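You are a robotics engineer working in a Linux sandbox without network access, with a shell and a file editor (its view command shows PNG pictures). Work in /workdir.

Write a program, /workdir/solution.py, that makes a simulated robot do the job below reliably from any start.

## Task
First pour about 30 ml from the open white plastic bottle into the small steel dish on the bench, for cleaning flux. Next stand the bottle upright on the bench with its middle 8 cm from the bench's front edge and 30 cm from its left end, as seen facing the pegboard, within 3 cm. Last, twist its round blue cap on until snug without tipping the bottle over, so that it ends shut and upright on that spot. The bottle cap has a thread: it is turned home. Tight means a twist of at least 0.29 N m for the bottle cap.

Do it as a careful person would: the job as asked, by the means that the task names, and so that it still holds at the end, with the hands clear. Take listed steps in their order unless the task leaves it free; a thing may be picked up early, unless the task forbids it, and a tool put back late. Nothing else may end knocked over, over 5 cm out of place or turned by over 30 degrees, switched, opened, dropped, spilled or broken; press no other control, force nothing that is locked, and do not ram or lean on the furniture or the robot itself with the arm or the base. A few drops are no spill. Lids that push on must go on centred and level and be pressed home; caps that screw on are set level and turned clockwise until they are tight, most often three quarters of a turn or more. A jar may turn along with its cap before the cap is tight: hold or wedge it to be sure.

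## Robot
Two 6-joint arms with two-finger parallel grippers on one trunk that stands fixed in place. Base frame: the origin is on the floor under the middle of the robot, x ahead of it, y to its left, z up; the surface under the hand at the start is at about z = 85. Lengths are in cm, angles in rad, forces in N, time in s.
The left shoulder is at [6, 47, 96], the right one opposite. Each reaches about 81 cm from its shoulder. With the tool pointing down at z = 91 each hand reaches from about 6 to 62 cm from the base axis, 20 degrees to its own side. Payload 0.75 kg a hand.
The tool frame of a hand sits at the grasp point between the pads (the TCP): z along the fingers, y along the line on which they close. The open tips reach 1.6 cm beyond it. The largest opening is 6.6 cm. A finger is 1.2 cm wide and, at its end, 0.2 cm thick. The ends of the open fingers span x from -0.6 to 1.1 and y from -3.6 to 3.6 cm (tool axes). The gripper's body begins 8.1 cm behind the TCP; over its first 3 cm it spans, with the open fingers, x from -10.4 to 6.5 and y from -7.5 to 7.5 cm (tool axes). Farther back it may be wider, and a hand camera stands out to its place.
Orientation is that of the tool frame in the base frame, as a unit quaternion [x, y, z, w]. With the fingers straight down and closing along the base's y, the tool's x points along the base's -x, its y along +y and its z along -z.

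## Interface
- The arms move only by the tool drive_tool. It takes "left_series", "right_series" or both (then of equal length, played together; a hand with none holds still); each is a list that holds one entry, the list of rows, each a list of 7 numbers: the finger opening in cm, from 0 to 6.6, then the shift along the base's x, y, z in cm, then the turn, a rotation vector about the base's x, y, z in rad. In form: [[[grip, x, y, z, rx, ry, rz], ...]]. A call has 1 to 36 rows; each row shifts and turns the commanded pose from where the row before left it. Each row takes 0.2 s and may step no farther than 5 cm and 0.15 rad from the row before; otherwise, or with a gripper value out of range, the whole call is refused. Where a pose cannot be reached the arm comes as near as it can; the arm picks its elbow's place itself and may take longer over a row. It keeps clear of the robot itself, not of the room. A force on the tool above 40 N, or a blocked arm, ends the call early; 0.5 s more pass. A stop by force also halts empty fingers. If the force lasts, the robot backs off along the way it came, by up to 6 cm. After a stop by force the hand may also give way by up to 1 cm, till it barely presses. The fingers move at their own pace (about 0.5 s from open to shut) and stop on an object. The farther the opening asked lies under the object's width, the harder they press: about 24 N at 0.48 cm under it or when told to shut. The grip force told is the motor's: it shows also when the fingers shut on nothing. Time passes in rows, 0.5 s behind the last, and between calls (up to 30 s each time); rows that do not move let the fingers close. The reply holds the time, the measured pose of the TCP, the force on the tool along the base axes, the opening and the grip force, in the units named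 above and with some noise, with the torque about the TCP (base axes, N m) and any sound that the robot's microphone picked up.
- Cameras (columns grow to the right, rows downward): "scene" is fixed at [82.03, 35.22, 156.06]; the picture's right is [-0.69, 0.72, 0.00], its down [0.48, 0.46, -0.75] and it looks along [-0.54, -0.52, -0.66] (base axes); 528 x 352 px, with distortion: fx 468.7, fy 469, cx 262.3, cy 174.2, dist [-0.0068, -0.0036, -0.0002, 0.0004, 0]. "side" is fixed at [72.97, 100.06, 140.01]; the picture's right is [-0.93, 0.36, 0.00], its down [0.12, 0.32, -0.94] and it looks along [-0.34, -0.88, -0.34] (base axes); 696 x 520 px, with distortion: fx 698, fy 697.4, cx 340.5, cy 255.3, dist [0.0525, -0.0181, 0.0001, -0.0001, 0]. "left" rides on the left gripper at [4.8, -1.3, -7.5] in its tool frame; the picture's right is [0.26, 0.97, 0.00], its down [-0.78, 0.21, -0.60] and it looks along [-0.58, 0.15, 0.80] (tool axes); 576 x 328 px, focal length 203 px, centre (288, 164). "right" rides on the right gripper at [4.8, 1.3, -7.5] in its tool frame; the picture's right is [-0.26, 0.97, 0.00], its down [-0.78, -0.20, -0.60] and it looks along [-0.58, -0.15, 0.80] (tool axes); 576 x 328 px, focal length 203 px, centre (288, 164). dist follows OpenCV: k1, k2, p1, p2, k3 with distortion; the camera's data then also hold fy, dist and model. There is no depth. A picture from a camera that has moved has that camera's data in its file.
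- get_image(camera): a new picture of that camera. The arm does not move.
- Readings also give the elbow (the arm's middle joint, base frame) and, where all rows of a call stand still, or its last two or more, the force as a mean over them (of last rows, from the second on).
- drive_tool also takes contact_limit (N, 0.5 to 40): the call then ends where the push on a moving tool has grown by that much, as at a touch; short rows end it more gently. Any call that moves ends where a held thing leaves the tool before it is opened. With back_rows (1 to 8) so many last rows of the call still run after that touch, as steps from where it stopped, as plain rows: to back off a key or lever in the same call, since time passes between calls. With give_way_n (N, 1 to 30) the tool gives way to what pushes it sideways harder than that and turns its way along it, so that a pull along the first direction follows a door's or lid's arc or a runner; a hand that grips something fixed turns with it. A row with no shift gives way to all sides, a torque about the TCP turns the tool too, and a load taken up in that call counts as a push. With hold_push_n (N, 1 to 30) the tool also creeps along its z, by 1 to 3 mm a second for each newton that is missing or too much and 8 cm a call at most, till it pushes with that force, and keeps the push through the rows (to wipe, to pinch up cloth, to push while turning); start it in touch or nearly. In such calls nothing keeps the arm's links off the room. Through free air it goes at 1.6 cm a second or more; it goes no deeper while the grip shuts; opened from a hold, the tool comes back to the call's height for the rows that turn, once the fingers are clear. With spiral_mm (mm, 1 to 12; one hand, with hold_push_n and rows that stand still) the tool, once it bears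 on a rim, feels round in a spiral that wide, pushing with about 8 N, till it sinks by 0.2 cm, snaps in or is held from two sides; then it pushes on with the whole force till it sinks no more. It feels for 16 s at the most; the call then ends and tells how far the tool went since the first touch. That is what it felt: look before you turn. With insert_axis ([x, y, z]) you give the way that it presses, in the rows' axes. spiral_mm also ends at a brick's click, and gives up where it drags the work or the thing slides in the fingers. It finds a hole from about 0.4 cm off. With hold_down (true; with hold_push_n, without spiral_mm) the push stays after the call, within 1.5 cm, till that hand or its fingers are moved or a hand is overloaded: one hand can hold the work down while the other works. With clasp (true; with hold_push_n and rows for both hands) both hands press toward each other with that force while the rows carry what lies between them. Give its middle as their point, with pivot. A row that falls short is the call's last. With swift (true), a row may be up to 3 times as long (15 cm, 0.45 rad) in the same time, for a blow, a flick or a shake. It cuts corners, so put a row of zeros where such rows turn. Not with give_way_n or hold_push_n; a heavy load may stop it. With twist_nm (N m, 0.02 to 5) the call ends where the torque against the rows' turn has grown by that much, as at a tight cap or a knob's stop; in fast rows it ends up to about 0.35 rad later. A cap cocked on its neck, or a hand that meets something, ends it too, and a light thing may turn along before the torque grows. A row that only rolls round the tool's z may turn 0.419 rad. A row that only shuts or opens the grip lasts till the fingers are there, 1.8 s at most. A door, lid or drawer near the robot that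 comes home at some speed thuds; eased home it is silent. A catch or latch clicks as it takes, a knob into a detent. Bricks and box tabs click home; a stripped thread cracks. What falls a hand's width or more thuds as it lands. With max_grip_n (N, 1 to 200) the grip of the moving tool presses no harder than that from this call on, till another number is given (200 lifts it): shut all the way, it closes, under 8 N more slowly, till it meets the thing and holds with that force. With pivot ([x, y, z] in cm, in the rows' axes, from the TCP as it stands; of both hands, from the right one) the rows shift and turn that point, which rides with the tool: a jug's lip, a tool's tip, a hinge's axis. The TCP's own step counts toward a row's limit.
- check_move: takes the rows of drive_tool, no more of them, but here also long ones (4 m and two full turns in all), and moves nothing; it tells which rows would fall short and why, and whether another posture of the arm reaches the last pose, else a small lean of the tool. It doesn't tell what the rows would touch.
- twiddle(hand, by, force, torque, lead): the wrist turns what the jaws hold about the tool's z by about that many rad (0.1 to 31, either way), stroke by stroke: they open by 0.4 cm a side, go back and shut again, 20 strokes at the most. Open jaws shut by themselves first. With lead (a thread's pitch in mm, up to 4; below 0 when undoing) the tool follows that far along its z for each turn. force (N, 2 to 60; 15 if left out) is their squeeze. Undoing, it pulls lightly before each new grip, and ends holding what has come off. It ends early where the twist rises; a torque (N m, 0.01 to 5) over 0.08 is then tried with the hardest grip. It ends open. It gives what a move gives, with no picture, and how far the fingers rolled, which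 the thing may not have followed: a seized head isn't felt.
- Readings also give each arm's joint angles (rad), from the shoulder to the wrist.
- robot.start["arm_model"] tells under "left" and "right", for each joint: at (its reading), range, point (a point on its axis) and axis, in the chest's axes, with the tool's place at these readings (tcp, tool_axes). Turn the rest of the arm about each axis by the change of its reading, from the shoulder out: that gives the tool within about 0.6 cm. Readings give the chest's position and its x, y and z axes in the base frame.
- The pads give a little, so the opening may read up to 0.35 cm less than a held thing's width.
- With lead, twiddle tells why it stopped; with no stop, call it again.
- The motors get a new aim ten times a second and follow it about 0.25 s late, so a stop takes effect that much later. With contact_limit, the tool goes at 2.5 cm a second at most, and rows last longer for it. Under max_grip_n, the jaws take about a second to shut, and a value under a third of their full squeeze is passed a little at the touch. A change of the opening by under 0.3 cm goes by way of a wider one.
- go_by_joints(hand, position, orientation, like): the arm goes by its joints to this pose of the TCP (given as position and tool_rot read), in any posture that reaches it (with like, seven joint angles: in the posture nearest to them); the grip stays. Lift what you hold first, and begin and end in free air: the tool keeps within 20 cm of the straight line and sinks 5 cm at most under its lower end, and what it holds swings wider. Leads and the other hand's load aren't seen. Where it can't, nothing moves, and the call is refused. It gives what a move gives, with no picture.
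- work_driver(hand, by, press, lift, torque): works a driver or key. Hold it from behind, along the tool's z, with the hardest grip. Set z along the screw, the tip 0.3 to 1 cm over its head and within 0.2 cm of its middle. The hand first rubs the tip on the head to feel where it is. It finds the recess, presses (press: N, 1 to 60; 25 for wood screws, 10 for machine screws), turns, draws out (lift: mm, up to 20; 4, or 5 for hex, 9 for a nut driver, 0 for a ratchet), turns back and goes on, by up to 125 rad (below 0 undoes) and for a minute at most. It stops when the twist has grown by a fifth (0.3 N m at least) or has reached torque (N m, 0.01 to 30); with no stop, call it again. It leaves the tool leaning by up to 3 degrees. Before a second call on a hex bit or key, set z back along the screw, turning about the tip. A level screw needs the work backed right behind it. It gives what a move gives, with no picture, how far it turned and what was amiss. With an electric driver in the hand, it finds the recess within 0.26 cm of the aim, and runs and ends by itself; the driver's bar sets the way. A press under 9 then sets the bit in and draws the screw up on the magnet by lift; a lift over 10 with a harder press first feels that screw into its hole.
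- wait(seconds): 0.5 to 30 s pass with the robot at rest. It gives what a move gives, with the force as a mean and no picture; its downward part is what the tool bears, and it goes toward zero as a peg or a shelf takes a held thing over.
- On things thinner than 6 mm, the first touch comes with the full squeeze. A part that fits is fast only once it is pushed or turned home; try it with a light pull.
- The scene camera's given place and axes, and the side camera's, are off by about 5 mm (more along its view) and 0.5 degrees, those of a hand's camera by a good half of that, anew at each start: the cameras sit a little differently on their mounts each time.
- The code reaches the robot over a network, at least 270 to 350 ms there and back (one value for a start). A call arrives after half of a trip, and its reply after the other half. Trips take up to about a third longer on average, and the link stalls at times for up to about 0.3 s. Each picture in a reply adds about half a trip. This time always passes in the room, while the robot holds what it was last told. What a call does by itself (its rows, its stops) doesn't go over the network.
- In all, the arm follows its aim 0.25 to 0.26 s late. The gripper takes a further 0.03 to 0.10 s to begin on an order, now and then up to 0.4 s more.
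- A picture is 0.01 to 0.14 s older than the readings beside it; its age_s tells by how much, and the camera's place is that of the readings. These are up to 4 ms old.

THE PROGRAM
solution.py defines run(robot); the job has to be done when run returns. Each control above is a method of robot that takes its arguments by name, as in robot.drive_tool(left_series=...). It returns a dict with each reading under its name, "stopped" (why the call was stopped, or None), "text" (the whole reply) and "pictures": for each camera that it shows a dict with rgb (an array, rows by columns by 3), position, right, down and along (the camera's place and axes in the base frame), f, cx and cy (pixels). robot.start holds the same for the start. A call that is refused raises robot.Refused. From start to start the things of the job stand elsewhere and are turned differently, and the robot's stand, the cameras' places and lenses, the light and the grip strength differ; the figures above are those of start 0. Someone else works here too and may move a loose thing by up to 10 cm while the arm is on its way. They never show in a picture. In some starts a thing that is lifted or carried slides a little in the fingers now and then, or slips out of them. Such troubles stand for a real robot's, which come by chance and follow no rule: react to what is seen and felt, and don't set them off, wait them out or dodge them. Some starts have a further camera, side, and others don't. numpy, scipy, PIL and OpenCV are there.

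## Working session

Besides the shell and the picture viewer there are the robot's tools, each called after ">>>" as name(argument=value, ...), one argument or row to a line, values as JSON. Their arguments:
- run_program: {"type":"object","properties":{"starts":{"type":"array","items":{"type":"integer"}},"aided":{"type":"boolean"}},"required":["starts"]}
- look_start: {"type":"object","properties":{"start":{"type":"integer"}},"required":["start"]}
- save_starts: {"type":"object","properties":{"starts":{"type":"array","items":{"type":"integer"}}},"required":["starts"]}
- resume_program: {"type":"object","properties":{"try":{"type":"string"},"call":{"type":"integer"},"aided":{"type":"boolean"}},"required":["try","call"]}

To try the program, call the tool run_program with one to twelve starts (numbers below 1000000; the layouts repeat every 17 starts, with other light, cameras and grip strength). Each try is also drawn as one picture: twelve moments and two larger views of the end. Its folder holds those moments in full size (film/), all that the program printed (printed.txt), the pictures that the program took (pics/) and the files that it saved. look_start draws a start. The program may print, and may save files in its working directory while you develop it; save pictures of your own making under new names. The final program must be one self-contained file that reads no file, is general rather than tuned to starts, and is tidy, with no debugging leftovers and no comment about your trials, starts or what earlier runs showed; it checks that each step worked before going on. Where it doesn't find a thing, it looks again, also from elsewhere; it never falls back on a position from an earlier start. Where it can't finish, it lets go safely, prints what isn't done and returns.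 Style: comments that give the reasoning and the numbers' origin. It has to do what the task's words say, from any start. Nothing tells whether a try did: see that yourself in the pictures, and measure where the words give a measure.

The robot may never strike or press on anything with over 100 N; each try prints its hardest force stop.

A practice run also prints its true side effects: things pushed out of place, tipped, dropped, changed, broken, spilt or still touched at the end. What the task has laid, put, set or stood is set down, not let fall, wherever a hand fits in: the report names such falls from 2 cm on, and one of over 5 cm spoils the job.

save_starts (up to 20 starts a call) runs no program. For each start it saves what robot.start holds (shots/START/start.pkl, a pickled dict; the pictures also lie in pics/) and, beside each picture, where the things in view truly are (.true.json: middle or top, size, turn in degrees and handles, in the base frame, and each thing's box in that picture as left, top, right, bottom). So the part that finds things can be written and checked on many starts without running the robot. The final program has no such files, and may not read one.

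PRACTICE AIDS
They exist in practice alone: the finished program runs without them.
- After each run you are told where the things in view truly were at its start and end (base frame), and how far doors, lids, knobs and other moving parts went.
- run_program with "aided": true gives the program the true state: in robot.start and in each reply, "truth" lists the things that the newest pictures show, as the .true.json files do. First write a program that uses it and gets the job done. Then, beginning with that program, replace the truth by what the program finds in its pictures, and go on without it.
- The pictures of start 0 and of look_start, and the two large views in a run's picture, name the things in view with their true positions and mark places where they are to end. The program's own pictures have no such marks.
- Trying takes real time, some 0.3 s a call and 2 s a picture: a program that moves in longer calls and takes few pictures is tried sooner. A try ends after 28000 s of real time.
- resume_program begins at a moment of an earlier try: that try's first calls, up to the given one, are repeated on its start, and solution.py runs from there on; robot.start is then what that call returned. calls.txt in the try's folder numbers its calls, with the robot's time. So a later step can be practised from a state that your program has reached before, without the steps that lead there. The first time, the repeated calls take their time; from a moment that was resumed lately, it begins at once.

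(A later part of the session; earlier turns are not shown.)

```bash
cd /workdir && sed -n 420,770p dev/f_job.py; cat dev/z_dev.py
```

```text
        def merit(place):
            joints = self.right.solve(place + UP * 17, self.right.down(place))      # with the cap over the neck
            return 5 * min(room(place), 0.5) + (0 if joints is None else 15 * min(joints[2], 0.62)) - apart(place, spot)

        spot = np.r_[self.spot[:2], BENCH_Z]
        place = max((spot + far * heading(k * np.pi / 6) for far in (0, 0.5, 1, 1.5) for k in range(12)), key=merit)
        if room(place) < -0.3:
            raise Trouble("the dish is on the bottle's spot")
        return place

    def cap_in_the_way(self):
        return CAP in self.places and not self.right.held and (self.cramped or apart(self.places[CAP], self.spot) < CROWDED)

    def stand(self, within):
        """See to it that the bottle stands free, at most `within` cm from its spot."""
        self.tag = 'stand'  # DEV
        if self.spot is None:
            raise Trouble("the bench's edges are not to be found")
        for _ in range(3):
            if self.left.held:
                if not self.cap_on and not self.right.held:
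                    self.find_cap()
                    if self.cap_in_the_way():
                        self.carry_bottle(self.spot + [4, 20, 0])
                        self.pick_cap()
                    self.park(self.right)
                self.stand_bottle(self.near_spot())
            if BOTTLE in self.places:
                to_spot = self.way_to_spot()
                if to_spot is not None:
                    self.spot = self.places[BOTTLE] + to_spot
                self.note(' stood', self.places[BOTTLE], self.spot, self.tell(BOTTLE))  # DEV
                self.stands = apart(self.places[BOTTLE], self.spot) < within
                if self.stands and not self.cap_in_the_way():
                    return
            self.take_bottle()
        raise Trouble("the bottle does not come to stand on its spot")

    # ------------------------------------------------------------ the cap

    def see_cap(self, shape, foot, within):
        """The cap from close above, standing near `foot`."""
        view = self.right.view()
        guesses = [foot + np.array(step) * within for step in product((-0.5, 0, 0.5), (-0.5, 0, 0.5), (0,))]
        seen = max((CAP_TOP.pull(view, guess, UP, reach=0.6) for guess in guesses), key=lambda s: s.match)
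        seen = shape.fit(view, seen.foot + (seen.axis - UP) * CAP.height, UP, lean=3 * DEG, reach=0.3)
        self.note(' cap', self.right.pose[0], seen.foot, seen.axis[:2] / DEG, seen.match, self.tell(CAP))  # DEV
        if seen.match < shape.sure:
            raise Trouble("the cap is no longer under the right hand")
        return seen

    def over_cap(self, shape, foot, rot, above, within):
        """Come to `above` cm over the cap's top. Gives its foot as seen from there."""
        self.right.settle(foot + UP * (CAP.height + above), rot, within)
        seen = self.see_cap(shape, foot, 0.6)
        if angle_between(seen.axis, UP) > 10 * DEG:
            raise Trouble("the cap does not lie level")
        if shape is CAP_NEAR:
            seen = self.right.level(seen)
        return seen.foot + (seen.axis - UP) * CAP.height

    def grip_cap(self, shape, foot, rot, above):
        """Shut on the cap from `above` cm over its top, with its middle on the wrist's axis."""
        right = self.right
        foot = self.over_cap(shape, foot, rot, above, 0.1)
        if apart(foot, right.pose[0]) > 0.13:
            right.settle(foot + UP * (CAP.height + above), rot, 0.08)
        right.take(shape, foot)

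    def find_cap(self):
        """The cap's foot, as seen from high above it."""
        right = self.right

        def look(guess):
            self.travel(right, guess + UP * 20 - 2 * heading(right.azimuth_to(guess)), right.down(guess, -0.8))
            view = right.view()
            seen = CAP.find(view, guess, 13)
            seen = seen and CAP_TOP.fit(view, seen.foot, UP, reach=0.3)
            return seen if seen and seen.match > 0.8 * CAP_TOP.sure else None

        seen = self.locate(CAP, look)
        return seen.foot + (seen.axis - UP) * CAP.height

    def roll_with_room(self, foot, heights, rolls=np.arange(WOUND_BACK, WOUND_UP, 0.2)):
        """The roll, early in `rolls` if it can be, at which the right hand has room at these heights over the cap."""
        right, obstacles = self.right, self.in_the_way(self.right, but=CAP)
        rooms = np.array([right.room([(foot + UP * up, right.down(foot, roll)) for up in heights], obstacles) for roll in rolls])
        best = np.argmax(np.minimum(rooms, 3) - abs(rolls - rolls[0]) / 6)
        self.note(' pick', heights, rolls[best], rooms[best])  # DEV
        self.cramped = rooms[best] < 0
        if self.cramped:
            raise Trouble("the right hand has no room at the cap")
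        return rolls[best]

    def pick_cap(self):
        right = self.right
        right.grip = CAP_OPEN
        foot = self.find_cap()
        roll = self.roll_with_room(foot, (1.9, 5, 8.5))
        # At 8.5 cm the gripper's body passes over the bottle.
        other_roll = self.roll_with_room(foot, (8.5,), roll + np.linspace(1.7, 2.9, 7) * (1 if roll < 0 else -1))
        sightings = []
        for next_roll in (other_roll, roll, None):
            place, rot = right.pose
            sightings.append((place, rot, (foot + UP * CAP.height - place) @ rot))
            if next_roll is not None:
                self.travel(right, foot + UP * 8.5, right.down(foot, next_roll))
                seen = self.see_cap(CAP_TOP, foot, 1.5)
                foot = seen.foot + (seen.axis - UP) * CAP.height
        foot = right.calibrate(sightings) - UP * CAP.height
        rot = right.down(foot, roll)
        foot = self.over_cap(CAP_NEAR, foot, rot, 2, 0.3)
        # The camera may also sit a cm nearer to the tips or farther off. A light touch on the bench tells.
        if not right.sink(3.6):
            raise Trouble("the fingertips do not find the bench beside the cap")
        error = right.pose[0][2] - TIPS - foot[2]
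        self.note(' bench', right.pose[0], error, right.reading('wrist_force'))  # DEV
        right.rise(0.6)
        if abs(error) > 1.6:
            raise Trouble("the right hand comes to rest before it reaches the cap")
        right.mount = right.mount - [0, 0, error]
        self.grip_cap(CAP_NEAR, foot + UP * error, rot, 0.3)           # the tips end 0.3 cm over the bench
        self.places[CAP] = right.carried.foot
        self.lift(right, 2)

    def see_neck(self, mouth, within):
        """The bottle under the held cap, and the view."""
        right = self.right
        view = right.view()
        right.check_hold(view=view, lean=1.5 * DEG)
        view.screens = list(CAP.balls(*right.carried[:2], margin=-0.1))
        seen = NECK.fit(view, mouth - UP * BOTTLE.height, UP, reach=0.4) if within < 1 else NECK.find(view, mouth, within)
        if seen is None or seen.match < NECK.sure:
            raise Trouble("the bottle's neck is not to be seen under the cap")
        self.note(' mouth', seen.foot + seen.axis * BOTTLE.height, seen.axis[:2] / DEG, seen.match, 'cap', right.carried.foot, self.tell(CAP), self.tell(BOTTLE))  # DEV
        return seen, view

    def seat_cap(self):
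        """Lower the cap onto the neck by sight, till it sinks to the thread.

        It has under a mm of play, about as much as the joints scatter. So it often meets the rim
        first, and would be cocked if it were pushed about there. It is lifted and aimed anew.
        """
        right = self.right
        mouth = self.left.carried.foot + UP * BOTTLE.height
        rot = right.down(mouth, WOUND_BACK)
        right.rise(mouth[2] + 4 - right.carried.foot[2])
        self.travel(right, *right.carrying(mouth + UP * 8, UP, rot))
        mouth = right.level(self.see_neck(mouth, 4)[0]).foot + UP * BOTTLE.height
        right.settle(*right.carrying(mouth + UP * 2, UP, rot), within=0.2)
        seen, view = self.see_neck(mouth, 0.5)
        mouth = right.level(seen).foot + UP * BOTTLE.height
        mouth = view.at_height(mouth, mouth[2] - 0.33)     # the white bottle looks that much nearer than it is
        drifts = [np.zeros(3)]
        for _ in range(20):
            if angle_between(right.held.axis, -UP) > 10 * DEG:
                raise Trouble("the cap has turned in the fingers")
            aimed = mouth - np.mean(drifts, axis=0)
            right.settle(*right.carrying(aimed + UP * 0.5, UP, rot), within=0.06)
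            right.sink(2.2)
            self.note(' touch', mouth - right.carried.foot, self.tell(CAP), self.tell(BOTTLE))  # DEV
            if mouth[2] - right.carried.foot[2] > 0.55:    # on the rim it is 0 deep, on the thread 0.9 cm
                seen = CAP_TOP.fit(right.view(), *right.carried[:2])
                self.note(' in', seen.axis[:2] / DEG, seen.match)  # DEV
                if angle_between(seen.axis, UP) < 8 * DEG:
                    self.mouth, self.cap_on = mouth, True
                    del self.places[CAP]
                    return
                right.rise(3, step=1)
                right.check_hold()
                continue
            # At the touch the mouth's height is known, and with it the distance along the line of sight.
            seen, view = self.see_neck(mouth, 0.5)
            mouth = view.at_height(seen.foot + seen.axis * BOTTLE.height, right.carried.foot[2])
            drifts.append((right.carried.foot - aimed) * [1, 1, 0])
            self.note(' rim', (right.carried.foot - mouth) @ right.pose[1], 'dz', (seen.foot + seen.axis * BOTTLE.height - mouth)[2], 'drift', drifts[-1])  # DEV
            right.rise(0.9, step=0.6)
        raise Trouble("the cap does not go onto the neck")

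    def leave_cap(self, pushing):
        """Open the right hand and raise it. A push that is still on would sink the open hand by a cm,
        so it is taken off in the same row; the thread then holds the cap down."""
        right = self.right
        right.grip, right.held = CAP_OPEN, None
        right.drive([np.r_[UP * 1.8 * pushing, 0, 0, 0], np.zeros(6), np.zeros(6)])
        right.rise(3, step=1.5)

    def twist(self):
        """The torque against turning the cap on."""
        return -float(self.right.reading("wrist_torque") @ self.right.lean.T @ self.right.pose[1][:, 2])

    def snug(self):
        """Turn on by small steps while the twist rises, and tell whether the cap is tight.

        The reading holds up to 0.1 N m of the wrist's own friction. Far beyond that margin the cap
        would climb out of the fingers.
        """
        twists = []
        while len(twists) < 5 or (len(twists) < 20 and twists[-1] > 0.17):
            self.right.roll(0.017)
            twists.append(self.twist())
            self.note(' snug', self.right.joints[5], twists[-1], self.right.opening, self.tell(CAP))  # DEV
            if twists[-1] > TIGHT_NM + 0.15 or sum(twist > TIGHT_NM + 0.08 for twist in twists) > 3:
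                return True
        return False

    def stroke(self):
        """Turn the cap on till it is tight or the wrist is wound up."""
        right = self.right
        for _ in range(12):
            left_over = WOUND_UP - 0.3 - right.joints[5]
            if left_over < 0.2:
                break
            # Slowly, since at the end the twist rises by 0.5 N m in 0.1 rad.
            stopped = right.roll(min(left_over, 1.75), step=0.05, hold_push_n=3, twist_nm=0.2)
            self.note(' roll', stopped, right.joints[5], self.twist(), right.pose[0], right.opening, self.tell(CAP), self.tell(BOTTLE))  # DEV
            if (stopped or self.twist() > 0.2) and self.snug():
                return True
        return False

    def tighten(self):
        right = self.right
        foot = self.mouth - UP * 0.9
        for _ in range(4):
            # A fresh grip puts the cap on the wrist's axis, so that turning does not drag the bottle.
            rot = right.down(foot, WOUND_BACK)
            self.travel(right, foot + UP * 4.5, rot)
            self.grip_cap(CAP_TOP, self.over_cap(CAP_TOP, foot, rot, 2, 0.3), rot, 0.15)
            tight = self.stroke()
            foot = right.carried.foot
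            self.leave_cap(pushing=True)
            if tight:
                seen = self.see_cap(CAP_TOP, foot, 0.6)
                self.note(' shut', self.mouth - seen.foot, self.tell(CAP), self.tell(BOTTLE))  # DEV
                if angle_between(seen.axis, UP) > 10 * DEG or self.mouth[2] - seen.foot[2] < 0.7:
                    raise Trouble("the cap is stuck without being home")
                self.tight = True
                return
        raise Trouble("the cap does not get tight")

    def close(self):
        self.tag = 'steady'  # DEV
        self.grasp_bottle(STEADY)
        if apart(self.places[BOTTLE], self.spot) > 2.3:
            raise Trouble("the bottle has left its spot")
        self.left.rest()
        if self.cap_on:
            self.find_cap_on_neck()
        else:
            self.tag = 'cap'  # DEV
            if not self.right.held:
                self.pick_cap()
            self.tag = 'seat'  # DEV
            self.seat_cap()
            self.leave_cap(pushing=False)
        self.tag = 'turn'  # DEV
        self.tighten()
        self.tag = 'end'  # DEV
        self.park(self.right)
        self.release_bottle()

    def find_cap_on_neck(self):
        right = self.right
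        foot = self.left.carried.foot + UP * (BOTTLE.height - 0.9)
        right.grip = CAP_OPEN
        self.travel(right, foot + UP * 9, right.down(foot, WOUND_BACK))
        try:
            seen = self.see_cap(CAP_TOP, foot, 2.5)
        except Trouble:
            self.cap_on = False
            raise
        self.mouth = seen.foot + (seen.axis - UP) * CAP.height + UP * 0.9

    # ------------------------------------------------------------ starting afresh

    def free_right(self):
        right = self.right
        if right.held and not self.cap_on:
            foot = self.places[CAP]
            if right.carried.foot[2] > foot[2] + 0.4:
                rot = right.pose[1]
                if apart(right.carried.foot, foot) > 2:
                    if apart(foot, self.spot) < CROWDED:
                        foot = np.r_[self.spot[:2] - [0, CROWDED + 2], foot[2]]
                    right.rise(4)
                    rot = right.down(foot, self.roll_with_room(foot, (1.9, 5, 8.5)))
                    self.travel(right, *right.carrying(foot + UP * 14, UP, rot))
                self.places[CAP] = self.set_down(right, foot, rot)
        if right.grip < CAP_OPEN:
            right.jaws(CAP_OPEN)
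        if right.pose[1][2, 2] < -0.95 and right.pose[0][2] < 104:
            right.rise(107 - right.pose[0][2])
        self.park(right)

    def free_left(self):
        left = self.left
        if left.held and left.carried.foot[2] > self.places[BOTTLE][2] + 0.5:
            foot = self.places[BOTTLE]
            if apart(left.carried.foot, foot) > 2:
                self.stand_bottle(foot)
                return
            self.places[BOTTLE] = self.set_down(left, foot, left.pose[1])
        if left.grip < OPEN:
            left.jaws(OPEN)
        if left.pose[0][2] < 102:
            self.withdraw_left()
        self.park(left)

    def let_go(self):
        """Set down what the hands hold, open them and take them out of the way."""
        self.tag = 'letgo'  # DEV
        for free in (self.free_right, self.free_left):
            for _ in range(2):
                try:
                    free()
                    break
                except (Trouble, self.robot.Refused) as trouble:
                    print("While letting go:", trouble)
                    self.note('LETGO', trouble)  # DEV

    def work(self):
        """Do whatever is still to be done."""
        if self.poured < ENOUGH_ML:
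            self.survey()
            self.pour()
        if not self.tight:
            self.stand(within=1.9)
            self.close()
        self.stand(within=2.4)


def run(robot):
    job = Job(robot)
    for _ in range(7):
        try:
            job.work()
            print(f"Done: about {job.poured:.0f} ml are poured, the bottle stands on its spot, and its cap is tight.")
            return
        except (Trouble, robot.Refused) as trouble:
            print("Starting afresh:", trouble)
            job.note('TROUBLE', trouble, job.tell(BOTTLE), job.tell(CAP), job.tell(DISH))  # DEV
            job.let_go()
    undone = {"pouring 30 ml into the dish": job.poured >= ENOUGH_ML, "standing the bottle on its spot": job.stands,
              "twisting the cap tight": job.tight}
    print("Not done:", "; ".join(step for step, done in undone.items() if not done) or "the last check")


import pickle, traceback
_Job, _run = Job, run
NAMES = {'bottle': 'alcohol bottle', 'cap': 'bottle cap', 'dish': 'steel dish'}
def fmt(v):
    return np.round(v, 2).tolist() if isinstance(v, (np.ndarray, float, np.floating)) else [fmt(w) for w in v] if isinstance(v, tuple) else v
class Job(_Job):
    def __init__(s, robot):
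        s.out = open('notes.txt', 'w'); s.n = 0; s.log = []; s.tag = 'survey'; s.truth = {}; s.calls = 0
        s.keep(robot.start); _Job.__init__(s, robot); Job.me = s
    def keep(s, r):
        s.fresh = {t['name']: t for t in r.get('truth') or []}; s.truth.update(s.fresh)
    def call(s, name, **kw):
        r = _Job.call(s, name, **kw); s.keep(r); s.calls += 1
        s.log.append((name, kw, {k: v for k, v in r.items() if k not in ('pictures', 'truth', 'text')}))
        x = {k: v for k, v in r.items() if k not in s.robot.start and 'allow' not in k and 'mean force' not in k and 'so far' not in k and 'stopped in' not in k and k != 'truth'}
        if r['stopped'] or x: s.note('  !', name, r['stopped'], x)
        return r
    def picture(s, cam):
        r = s.robot.get_image(camera=cam); p = r['pictures'][cam]; s.keep(r); s.calls += 1
        pickle.dump(dict(pic=p, cam=cam, truth=r.get('truth'), lean={A.side: A.lean for A in (s.left, s.right)}, mount={A.side: A.mount for A in (s.left, s.right)},
                         held={A.side: A.held and tuple(A.carried) for A in (s.left, s.right)}, r={k: v for k, v in s.last.items() if k not in ('pictures', 'truth', 'text')}), open(f'p{s.n:03d}_{cam}_{s.tag}.pkl', 'wb')); s.n += 1
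        return p
    def tell(s, shape):
        n = NAMES[shape.name]; t = s.truth.get(n)
        return '<%s%s %s t%s y%s>' % (shape.name[0], '' if n in s.fresh else '?', t.get('centre'), t.get('tilt'), int(t.get('yaw'))) if t else ''
    def note(s, *x):
        print('%.0f c%d p%d' % (s.last['time_s'], s.calls, s.n - 1), *[fmt(v) for v in x], file=s.out, flush=True)
def run(robot):
    try:
        _run(robot)
    except Exception:
        Job.me.note(traceback.format_exc()); print(traceback.format_exc()[-400:])
    pickle.dump(({k: v for k, v in robot.start.items() if k != 'pictures'}, Job.me.log), open('log.pkl', 'wb'))
```

```bash
cd /workdir && cat dev/c_view.py dev/d_shape.py dev/d2_bench.py
```

```text
# ---------------------------------------------------------------- pictures

GREY, BLUE, LEVEL = range(3)       # a picture's planes: brightness, blueness, brightness round about


class View:
    """A picture, freed of distortion and colour cast, with the pose of its camera."""

    def __init__(self, picture, hand=None):
        self.focal = np.array([picture["f"], picture.get("fy", picture["f"])])
        self.centre = np.array([picture["cx"], picture["cy"]]) - 0.5
        self.eye = np.array(picture["position"], float)
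        self.axes = Rotation.from_matrix([picture[name] for name in ("right", "down", "along")]).as_matrix()
        self.hand = hand           # for a hand's camera: TCP, tool axes and opening
        self.screens = []          # balls (x, y, z, radius) round whatever hides a part of the picture
        rgb = np.asarray(picture["rgb"], np.float32)
        if "dist" in picture:
            lens = np.array([[self.focal[0], 0, self.centre[0]], [0, self.focal[1], self.centre[1]], [0, 0, 1]])
            rgb = cv2.undistort(rgb, lens, np.array(picture["dist"], float))
        grey = rgb.mean(axis=2)
        lit = (grey > 25) & (grey < 230)
        if lit.any():              # most of the room is grey, so the median colour is the cast
            rgb = rgb / np.median(rgb[lit] / grey[lit, None], axis=0)
        # The 15 keeps the grain of dark places from counting as contrast.
        self.planes = np.dstack([grey, rgb[..., 2] - rgb[..., 0], cv2.GaussianBlur(grey, (0, 0), 3) + 15])

    def project(self, points):
        local = (points - self.eye) @ self.axes.T
        return local[..., :2] / np.maximum(local[..., 2:], 0.1) * self.focal + self.centre

    def rays(self, pixels):
        flat = (pixels - self.centre) / self.focal
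        rays = np.concatenate([flat, np.ones_like(flat[..., :1])], axis=-1) @ self.axes
        return rays / np.linalg.norm(rays, axis=-1, keepdims=True)

    def at_height(self, point, height):
        """Where the line of sight through a point passes this height."""
        return self.eye + (point - self.eye) * (height - self.eye[2]) / (point[2] - self.eye[2])

    def sees(self, points):
        """Which points lie in the picture, and not behind one of this hand's fingers."""
        pixels = self.project(points)
        seen = np.all((pixels > 2) & (pixels < np.array(self.planes.shape[1::-1]) - 3), axis=-1)
        sight = points - self.eye
        for ball in self.screens:
            middle = ball[:3] - self.eye
            seen &= sight @ middle < np.sqrt(max(middle @ middle - ball[3] ** 2, 0) * dot(sight, sight))
        if self.hand:
            place, rot, opening = self.hand
            eye, points = (self.eye - place) @ rot, (points - place) @ rot
            # The tips end at z = 1.6 and x = 1.1; behind them a finger widens by about 0.35 cm a cm.
            # A line of sight is tested where it passes the tips, or just short of its end.
            share = np.minimum((1.9 - eye[2]) / np.maximum(points[..., 2] - eye[2], 0.1), 0.97)
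            x, y, z = (eye[k] + share * (points[..., k] - eye[k]) for k in range(3))
            seen &= (abs(y) < opening / 2 - 0.1) | (x > 1.9 - 0.37 * z)
        return seen


def sample(image, pixels):
    """The image's values at these pixels (any shape, column and row last)."""
    flat = np.asarray(pixels, np.float32).reshape(-1, 2)
    padded = np.resize(flat, (len(flat) // 1024 + 1, 1024, 2))     # remap takes no long strips
    values = cv2.remap(image, padded, None, cv2.INTER_LINEAR, borderMode=cv2.BORDER_REPLICATE)
    return values.reshape(-1, *image.shape[2:])[:len(flat)].reshape(pixels.shape[:-1] + image.shape[2:])


# ---------------------------------------------------------------- round things

# How an edge shows: the plane, weights for three samples across it, whether its sign is free,
# and the contrast (as a share of the brightness round about) from which it counts in full.
CONTOUR = (GREY, (1, 0, -1), True, 0.2)
BLUE_ENDS = (BLUE, (1, 0, -1), False, 0.3)
BLUE_BEGINS = (BLUE, (-1, 0, 1), False, 0.3)
BRIGHT_ENDS = (GREY, (1, 0, -1), False, 0.2)
BRIGHT_BEGINS = (GREY, (-1, 0, 1), False, 0.2)
DARK_LINE = (GREY, (0.5, -1, 0.5), False, 0.3)
BRIGHT_LINE = (GREY, (-0.5, 1, -0.5), False, 0.25)

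# An edge point: its radius, height and angle from the side nearest to the camera; on a smooth
# contour, which of the two sides; the (radial, axial) normals of the faces that meet there and the
# way across it; whether it is a mark and no contour; and how it shows.
EDGE = np.dtype([("r", float), ("z", float), ("angle", float), ("side", int), ("face", float, 2),
                 ("other", float, 2), ("across", float, 2), ("mark", bool),
                 ("plane", int), ("taps", float, 3), ("free", bool), ("contrast", float)])

Seen = namedtuple("Seen", "foot axis match")    # a thing's pose, and the share of its edges that are there


class Outline:
    """Where a round thing's edges fall in a view, for many places of its foot at once."""

    def __init__(self, edges, view, feet, axis):
        sight = view.eye - feet
        rise = (sight @ axis)[:, None]
        near = sight - rise * axis
        distance = np.linalg.norm(near, axis=1, keepdims=True) + 1e-9
        near = (near / distance)[:, None]
        beside = np.cross(axis, near)
        up, face, other = rise - edges["z"], edges["face"].T, edges["other"].T
        grazing = (edges["r"] - face[1] / (face[0] + 1e-9) * up) / distance
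        angle = np.where(edges["side"], edges["side"] * np.arccos(np.clip(grazing, -1, 1)), edges["angle"])
        out = distance * np.cos(angle) - edges["r"]
        face, other = ((normal[0] * out + normal[1] * up) / np.hypot(out, up) for normal in (face, other))
        # A corner is on the contour where just one of its two faces is turned to the camera.
        due = np.where(edges["side"], abs(grazing) < 1, np.where(edges["mark"], abs(face - 1) < 0.75, face * other < 0))
        due |= ~edges["face"].any(axis=1)
        used = due.any(axis=0)
        self.edges = edges = edges[used]
        cos, sin = np.cos(angle[:, used, None]), np.sin(angle[:, used, None])
        radial = cos * near + sin * beside
        self.points = feet[:, None] + edges["r"][:, None] * radial + edges["z"][:, None] * axis
        self.pixels = view.project(self.points)
        tangent = np.where(edges["side"][:, None], edges["face"][:, :1] * axis - edges["face"][:, 1:] * radial,
                           cos * beside - sin * near)
        sight = self.points - view.eye
        across = np.cross(sight, tangent)
        # An edge seen end-on crowds its points into a few pixels, so each of them counts for less.
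        self.due = due[:, used] * np.linalg.norm(across, axis=-1) / np.linalg.norm(sight, axis=-1)
        self.seen = self.due * view.sees(self.points)
        across *= np.sign(dot(across, edges["across"][:, :1] * radial + edges["across"][:, 1:] * axis))[..., None]
        across /= np.linalg.norm(across @ view.axes[:2].T, axis=-1, keepdims=True) + 1e-9
        self.normals = across @ view.axes[:2].T
        # How many pixels a shift of 1 cm along each base axis moves an edge along its normal.
        self.gain = across * view.focal[0] / np.maximum(sight @ view.axes[2], 0.1)[..., None]

    def strength(self, planes, width, offsets=0.0):
        """How clearly each edge shows `offsets` pixels along its normal, with taps `width` apart."""
        taps = offsets + np.array([[-width], [0], [width]])
        values = sample(planes, self.pixels[:, :, None] + taps * self.normals[:, :, None])
        values = np.where(self.edges["plane"][:, None] == BLUE, values[..., BLUE], values[..., GREY])
        response = dot(values, self.edges["taps"]) / (sample(planes, self.pixels)[..., LEVEL] * self.edges["contrast"])
        return np.where(self.edges["free"], abs(response), response)

    def match(self, found, kinds):
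        """The share of the edges that were found. Contour and marks must both be there, a hidden
        edge counts a little against a guess, and very few edge points prove nothing."""
        shares = []
        for kind in kinds:
            seen, due = (np.where(self.edges["mark"] == kind, which, 0) for which in (self.seen, self.due))
            shares.append(np.sum(found * seen, axis=-1) / (np.sum(0.6 * seen + 0.4 * due, axis=-1) + 1))
        return np.prod(np.maximum(shares, 0), axis=0) ** (1 / len(shares))


class Shape:
    """A body of revolution, as the edges that it shows: its contour, and circles marked on it.

    The profile lists (radius, height) from the foot up. A mark is (radius, height, look, facing);
    it shows where a surface with the normal `facing` would, or all round if that is None.
    """

    def __init__(self, name, profile, contour, marks, spacing, sure):
        self.name, self.sure = name, sure      # from the match `sure` on, a find is believed
        corners = np.array([(0, 0), *profile, (0, profile[-1][1])], float)
        self.profile, (self.radius, self.height) = corners[1:-1], corners.max(axis=0)
        normals = [unit((b[1] - a[1], a[0] - b[0])) for a, b in zip(corners, corners[1:])]
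        edges = []

        def round_about(radius):
            count = max(12, int(2 * np.pi * radius / spacing))
            return (np.arange(count) + 0.5) * 2 * np.pi / count - np.pi

        if contour:
            for corner, below, above in zip(corners[1:], normals, normals[1:]):
                if below[0] * above[1] > below[1] * above[0]:
                    edges += [(*corner, angle, 0, below, above, below + above, False, *contour)
                              for angle in round_about(corner[0])]
            for a, b, normal in zip(corners[1:], corners[2:], normals[1:-1]):
                count = int(np.linalg.norm(b - a) / spacing) + 1
                edges += [(*(a + (b - a) * (k + 0.5) / count), 0, side, normal, normal, normal, False, *contour)
                          for k in range(count) for side in (-1, 1)]
        for radius, height, look, facing, (first, last) in marks:
            normal, across = (unit(facing), (0, 1)) if facing else ((0, 0), (1, 0))
            edges += [(radius, height, angle, 0, normal, normal, across, True, *look)
                      for angle in round_about(radius) if first * DEG <= abs(angle) < last * DEG]
        self.edges = np.array(edges, EDGE)
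        self.kinds = np.unique(self.edges["mark"])

    def balls(self, foot, axis=UP, margin=0.0):
        """Balls (x, y, z, radius) that stand in for it: along its axis, or in a ring if it is flat."""
        if self.height < self.radius:
            ring = [foot + UP * self.height / 2 + heading(k * np.pi / 5) * (self.radius - self.height / 2) for k in range(10)]
            return np.column_stack([ring, np.full(10, 0.6 * self.height + margin)])
        count = int(self.height / self.radius) + 1
        heights = (np.arange(count) + 0.5) * self.height / count
        radii = np.interp(heights - self.radius / 2, self.profile[:, 1], self.profile[:, 0])
        return np.column_stack([foot + np.outer(heights, axis), 1.15 * radii + margin])

    def fit(self, view, foot, axis, **doubt):
        """The best fit from guesses a little nearer and farther, as shading can pass for a narrower contour."""
        sight = foot + axis * self.height / 2 - view.eye
        return max((self.pull(view, foot + sight * share, axis, **doubt) for share in (-0.06, -0.03, 0, 0.03, 0.06)),
                   key=lambda seen: seen.match)

    def pull(self, view, foot, axis, shift=1.0, lean=4 * DEG, reach=0.5):
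        """Pull a guess onto the picture's edges, looking up to `reach` cm for them.

        `shift` (cm, or one value for each base axis) and `lean` tell how far the guess may be off.
        """
        middle = foot + axis * self.height / 2
        scale = view.focal[0] / max((middle - view.eye) @ view.axes[2], 2)
        trust = np.diag(np.r_[np.ones(3) / shift, np.ones(3) / lean] ** 2)
        moved = np.zeros(6)
        for window in [*np.geomspace(max(2.5, reach * scale), 1.5, 8), 1.5, 1.5]:
            outline = Outline(self.edges, view, foot[None], axis)
            if outline.seen.sum() < 4:
                return Seen(foot, axis, 0.0)
            offsets = np.arange(-int(2 * window) - 1, int(2 * window) + 2) / 2
            strength = outline.strength(view.planes, 1.5, offsets[:, None, None, None])
            before, here, after, offsets = strength[:-2], strength[1:-1], strength[2:], offsets[1:-1]
            # Of the peaks along each normal, a clear one near the guess wins.
            merit = np.where((here >= before) & (here > after), np.tanh(here), 0)
            best = np.argmax(merit / (1 + (offsets[:, None] / window) ** 2), axis=0), np.arange(here.shape[1])
            bend = np.minimum(before + after - 2 * here, -1e-6)[best]
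            gap = offsets[best[0]] + np.clip((before - after)[best] / (4 * bend), -0.25, 0.25)
            clear = np.maximum(merit[best], 0) * outline.seen[0]
            slopes = np.hstack([outline.gain[0], np.cross(outline.points[0] - middle, outline.gain[0])])
            step = np.zeros(6)
            for _ in range(4):     # edges that disagree with the rest lose their say
                weight = clear / (1 + ((gap - slopes @ step) / (0.6 * window)) ** 2) ** 2 / max(1, window / 3) ** 2
                step = np.linalg.solve(slopes.T * weight @ slopes + trust, slopes.T * weight @ gap - trust @ moved)
            moved += step
            middle, axis = middle + step[:3], turn(step[3:]) @ axis
            foot = middle - axis * self.height / 2
        return Seen(foot, axis, float(outline.match(clear / (1 + (gap - slopes @ step) ** 4), self.kinds)[0]))

    def scores(self, view, planes, width, feet, every):
        """A rough match for each of many upright guesses, from every so-manieth edge point."""
        outlines = (Outline(self.edges[::every], view, some, UP) for some in np.array_split(feet, len(feet) // 2000 + 1))
        return np.concatenate([o.match(np.tanh(o.strength(planes, width)), self.kinds) for o in outlines])

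    def search(self, view, around, within):
        """The likeliest places, best first, where this thing stands on the bench near `around`."""
        middle = np.array([around[0], around[1], BENCH_Z + self.height / 2])
        # Guesses lie a third of a cm apart across the view, and 7 % apart along it.
        pixel = max(0.8, 0.17 * view.focal[0] / np.linalg.norm(middle - view.eye))
        height, width = view.planes.shape[:2]
        rays = view.rays(np.mgrid[0:width:2 * pixel, 0:height:2 * pixel].reshape(2, -1).T)
        # A hand's camera truly sits up to 1.5 cm and 0.1 rad from its reading.
        shift, lean = (1.5, 0.1) if view.hand else (0.3, 0.003)
        feet = []
        for distance in 6 * 1.07 ** np.arange(56):
            off = view.eye + rays * distance - middle
            slack = shift + distance * (0.035 * abs(rays[:, 2]) + lean * np.hypot(rays[:, 0], rays[:, 1]))
            feet.append(off[(abs(off[:, 2]) < slack) & (np.hypot(off[:, 0], off[:, 1]) < within)])
        feet = np.concatenate(feet) + middle - UP * self.height / 2
        if not len(feet):
            return []
        soft = cv2.GaussianBlur(view.planes, (0, 0), 0.7 * pixel)
        feet = feet[np.argsort(-self.scores(view, soft, 2 * pixel, feet, 5))[:2000]]
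        scores, finds = self.scores(view, soft, 2 * pixel, feet, 1), []
        rays = (feet - view.eye) / np.linalg.norm(feet - view.eye, axis=1, keepdims=True)
        while len(finds) < 6 and scores.max() > 0.5 * max([0.2] + [find.match for find in finds]):
            best = np.argmax(scores)
            foot = feet[best]
            if not view.hand:      # a fixed camera is good enough to put the guess on the bench
                foot = view.at_height(foot, BENCH_Z)
            fit = self.fit if view.hand else self.pull
            finds.append(fit(view, foot, UP, shift=np.array([3, 3, shift]), lean=lean))
            scores[np.linalg.norm(rays - rays[best], axis=1) < 4 * pixel / view.focal[0]] = 0
        return sorted(finds, key=lambda find: -find.match)

    def find(self, view, around, within):
        """The best of them, if it can be believed."""
        finds = self.search(view, around, within)
        return finds[0] if finds and finds[0].match > self.sure else None


# The things' sizes (cm), measured in close pictures.
ROUND = (0, 180)
BODY = [(2.3, 0), (2.6, 0.3), (2.6, 8.8), (2.41, 9.3), (1.94, 10), (1.45, 10.75), (1.14, 11.2), (1.14, 12.8)]
BOTTLE = Shape("bottle", BODY, CONTOUR, [(2.6, 6.9, BLUE_BEGINS, (1, 0), ROUND), (2.6, 7.79, BLUE_ENDS, (1, 0), ROUND),
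                                         (1.38, 11.0, DARK_LINE, (1, 0), ROUND)], 0.4, 0.33)
# The bottle from close above, where it is brighter than all round it, and the blue ring shows in full.
NECK = Shape("bottle", [(2.3, 0), (2.6, 0.3), (2.6, 8.69), (2.43, 9.3), (1.94, 10), (1.0, 12.8)], BRIGHT_ENDS,
             [(1.37, 10.99, BRIGHT_BEGINS, None, (0, 100)), (1.14, 11.19, BRIGHT_ENDS, None, (0, 75)),
              (0.99, 12.8, BRIGHT_BEGINS, None, (0, 100)), (2.6, 7.08, DARK_LINE, (1, 0.3), (0, 50))], 0.2, 0.38)
CAP = Shape("cap", [(1.4, 0), (1.4, 1.6)], BLUE_ENDS, [], 0.18, 0.42)
# The cap from close above: on the neck only its top is sure, as its foot merges with the blue ring.
TOP_EDGE = [(1.38, 1.57, BRIGHT_ENDS, None, (0, 70)), (1.38, 1.57, BLUE_ENDS, None, (70, 180))]
CAP_TOP = Shape("cap", CAP.profile, None, TOP_EDGE, 0.12, 0.5)
CAP_NEAR = Shape("cap", CAP.profile, None, TOP_EDGE + [(1.4, 0, BLUE_ENDS, None, (0, 65))], 0.12, 0.5)
# From afar the dish is a bright ring. Near by it shows its contour, and while dry the seam of its floor.
BOWL = [(3.37, 0), (3.85, 3.05), (4.0, 3.15), (4.02, 3.3)]
NEAR_RIM, SEAM = (4.0, 3.15, BRIGHT_ENDS, None, (0, 70)), (3.05, 0.44, BRIGHT_ENDS, None, (120, 180))
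DISH = Shape("dish", BOWL, None, [(3.85, 3.27, BRIGHT_LINE, None, ROUND)], 0.35, 0.5)
DISH_NEAR = Shape("dish", BOWL, CONTOUR, [NEAR_RIM, SEAM], 0.25, 0.45)
DISH_RIM = Shape("dish", BOWL, CONTOUR, [NEAR_RIM], 0.25, 0.4)


# ---------------------------------------------------------------- the bench's edges

def bench_edge(view, inside, outward, length):
    """The first straight edge on the bench's plane on the way `outward` from the point `inside`.

    It is followed for `length` cm to either side. Gives a point on it and its normal, or None.
    """
    steps, along = np.arange(0, 45, 0.2), np.arange(-length, length, 0.2)
    # The bench stands about square to the robot; a hand's camera adds its own lean.
    normals = [turn(UP * angle) @ outward for angle in np.arange(-20, 21) * (0.4 if view.hand else 0.2) * DEG]
    contrast = np.zeros((len(normals), len(steps) - 2))
    for row, normal in zip(contrast, normals):
        points = inside + steps[:, None, None] * normal + along[:, None] * np.cross(UP, normal)
        values = sample(view.planes, view.project(points))
        grey = np.where(view.sees(points), values[..., GREY], np.nan)
        # What lies beyond the edge changes along it, so it is judged in pieces of 3 cm,
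        # of which two in three must show it.
        rise = (grey[2:] - grey[:-2]) / values[1:-1, :, LEVEL]
        pieces = abs(rise.reshape(len(rise), -1, 15).mean(axis=2))
        enough = np.isfinite(pieces).sum(axis=1) >= 3
        if enough.any():
            row[enough] = np.nanpercentile(pieces[enough], 35, axis=1)
    clear = np.flatnonzero(contrast.max(axis=0) > 0.11)      # the bench's mottling stays under 0.08
    if not len(clear):
        return None
    near = contrast[:, clear[0]:clear[0] + 5]
    angle, step = np.unravel_index(np.argmax(near), near.shape)
    return inside + steps[1 + clear[0] + step] * normals[angle], normals[angle]


def spot_in(view, feet):
    """Where the bottle is to stand, by the edges that this view shows beyond the things' feet."""
    end = bench_edge(view, np.array([feet[:, 0].mean(), feet[:, 1].max() - 2, BENCH_Z]), heading(np.pi / 2), 12)
    if end is None:
        return None
    front = bench_edge(view, np.array([feet[:, 0].min() + 2, end[0][1] - 22, BENCH_Z]), heading(np.pi), 18)
    if front is None:
        return None
    on_front = front[0] + np.cross(UP, front[1]) * (FROM_END + (front[0] - end[0]) @ end[1])
    return on_front - FROM_FRONT * front[1]


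# ---------------------------------------------------------------- liquid in the dish

HEIGHTS = np.arange(0, 2.6, 0.03)


def inner_radius(height):
    return 2.96 + 0.22 * height


def far_wall(view, dish):
    """The picture's brightness on the dish's far inner wall, a row for each of HEIGHTS."""
    away = unit(np.cross(np.cross(dish.axis, dish.foot - view.eye), dish.axis))
    angles = np.linspace(-50, 50, 41)[:, None] * DEG
    radial = np.cos(angles) * away + np.sin(angles) * np.cross(dish.axis, away)
    points = dish.foot + inner_radius(HEIGHTS)[:, None, None] * radial + HEIGHTS[:, None, None] * dish.axis
    return sample(view.planes, view.project(points))[..., GREY]


def level_in(view, dish):
    """The height at which the bare wall ends: at the floor's seam, or at the liquid's edge."""
    wall = np.log(far_wall(view, dish) + 15)
    step = np.median(wall[:-8] - wall[8:], axis=1)
    return HEIGHTS[4 + np.argmax(step)]


def volume(dry, level):
    return np.pi * inner_radius((dry + level) / 2) ** 2 * (level - dry)
```

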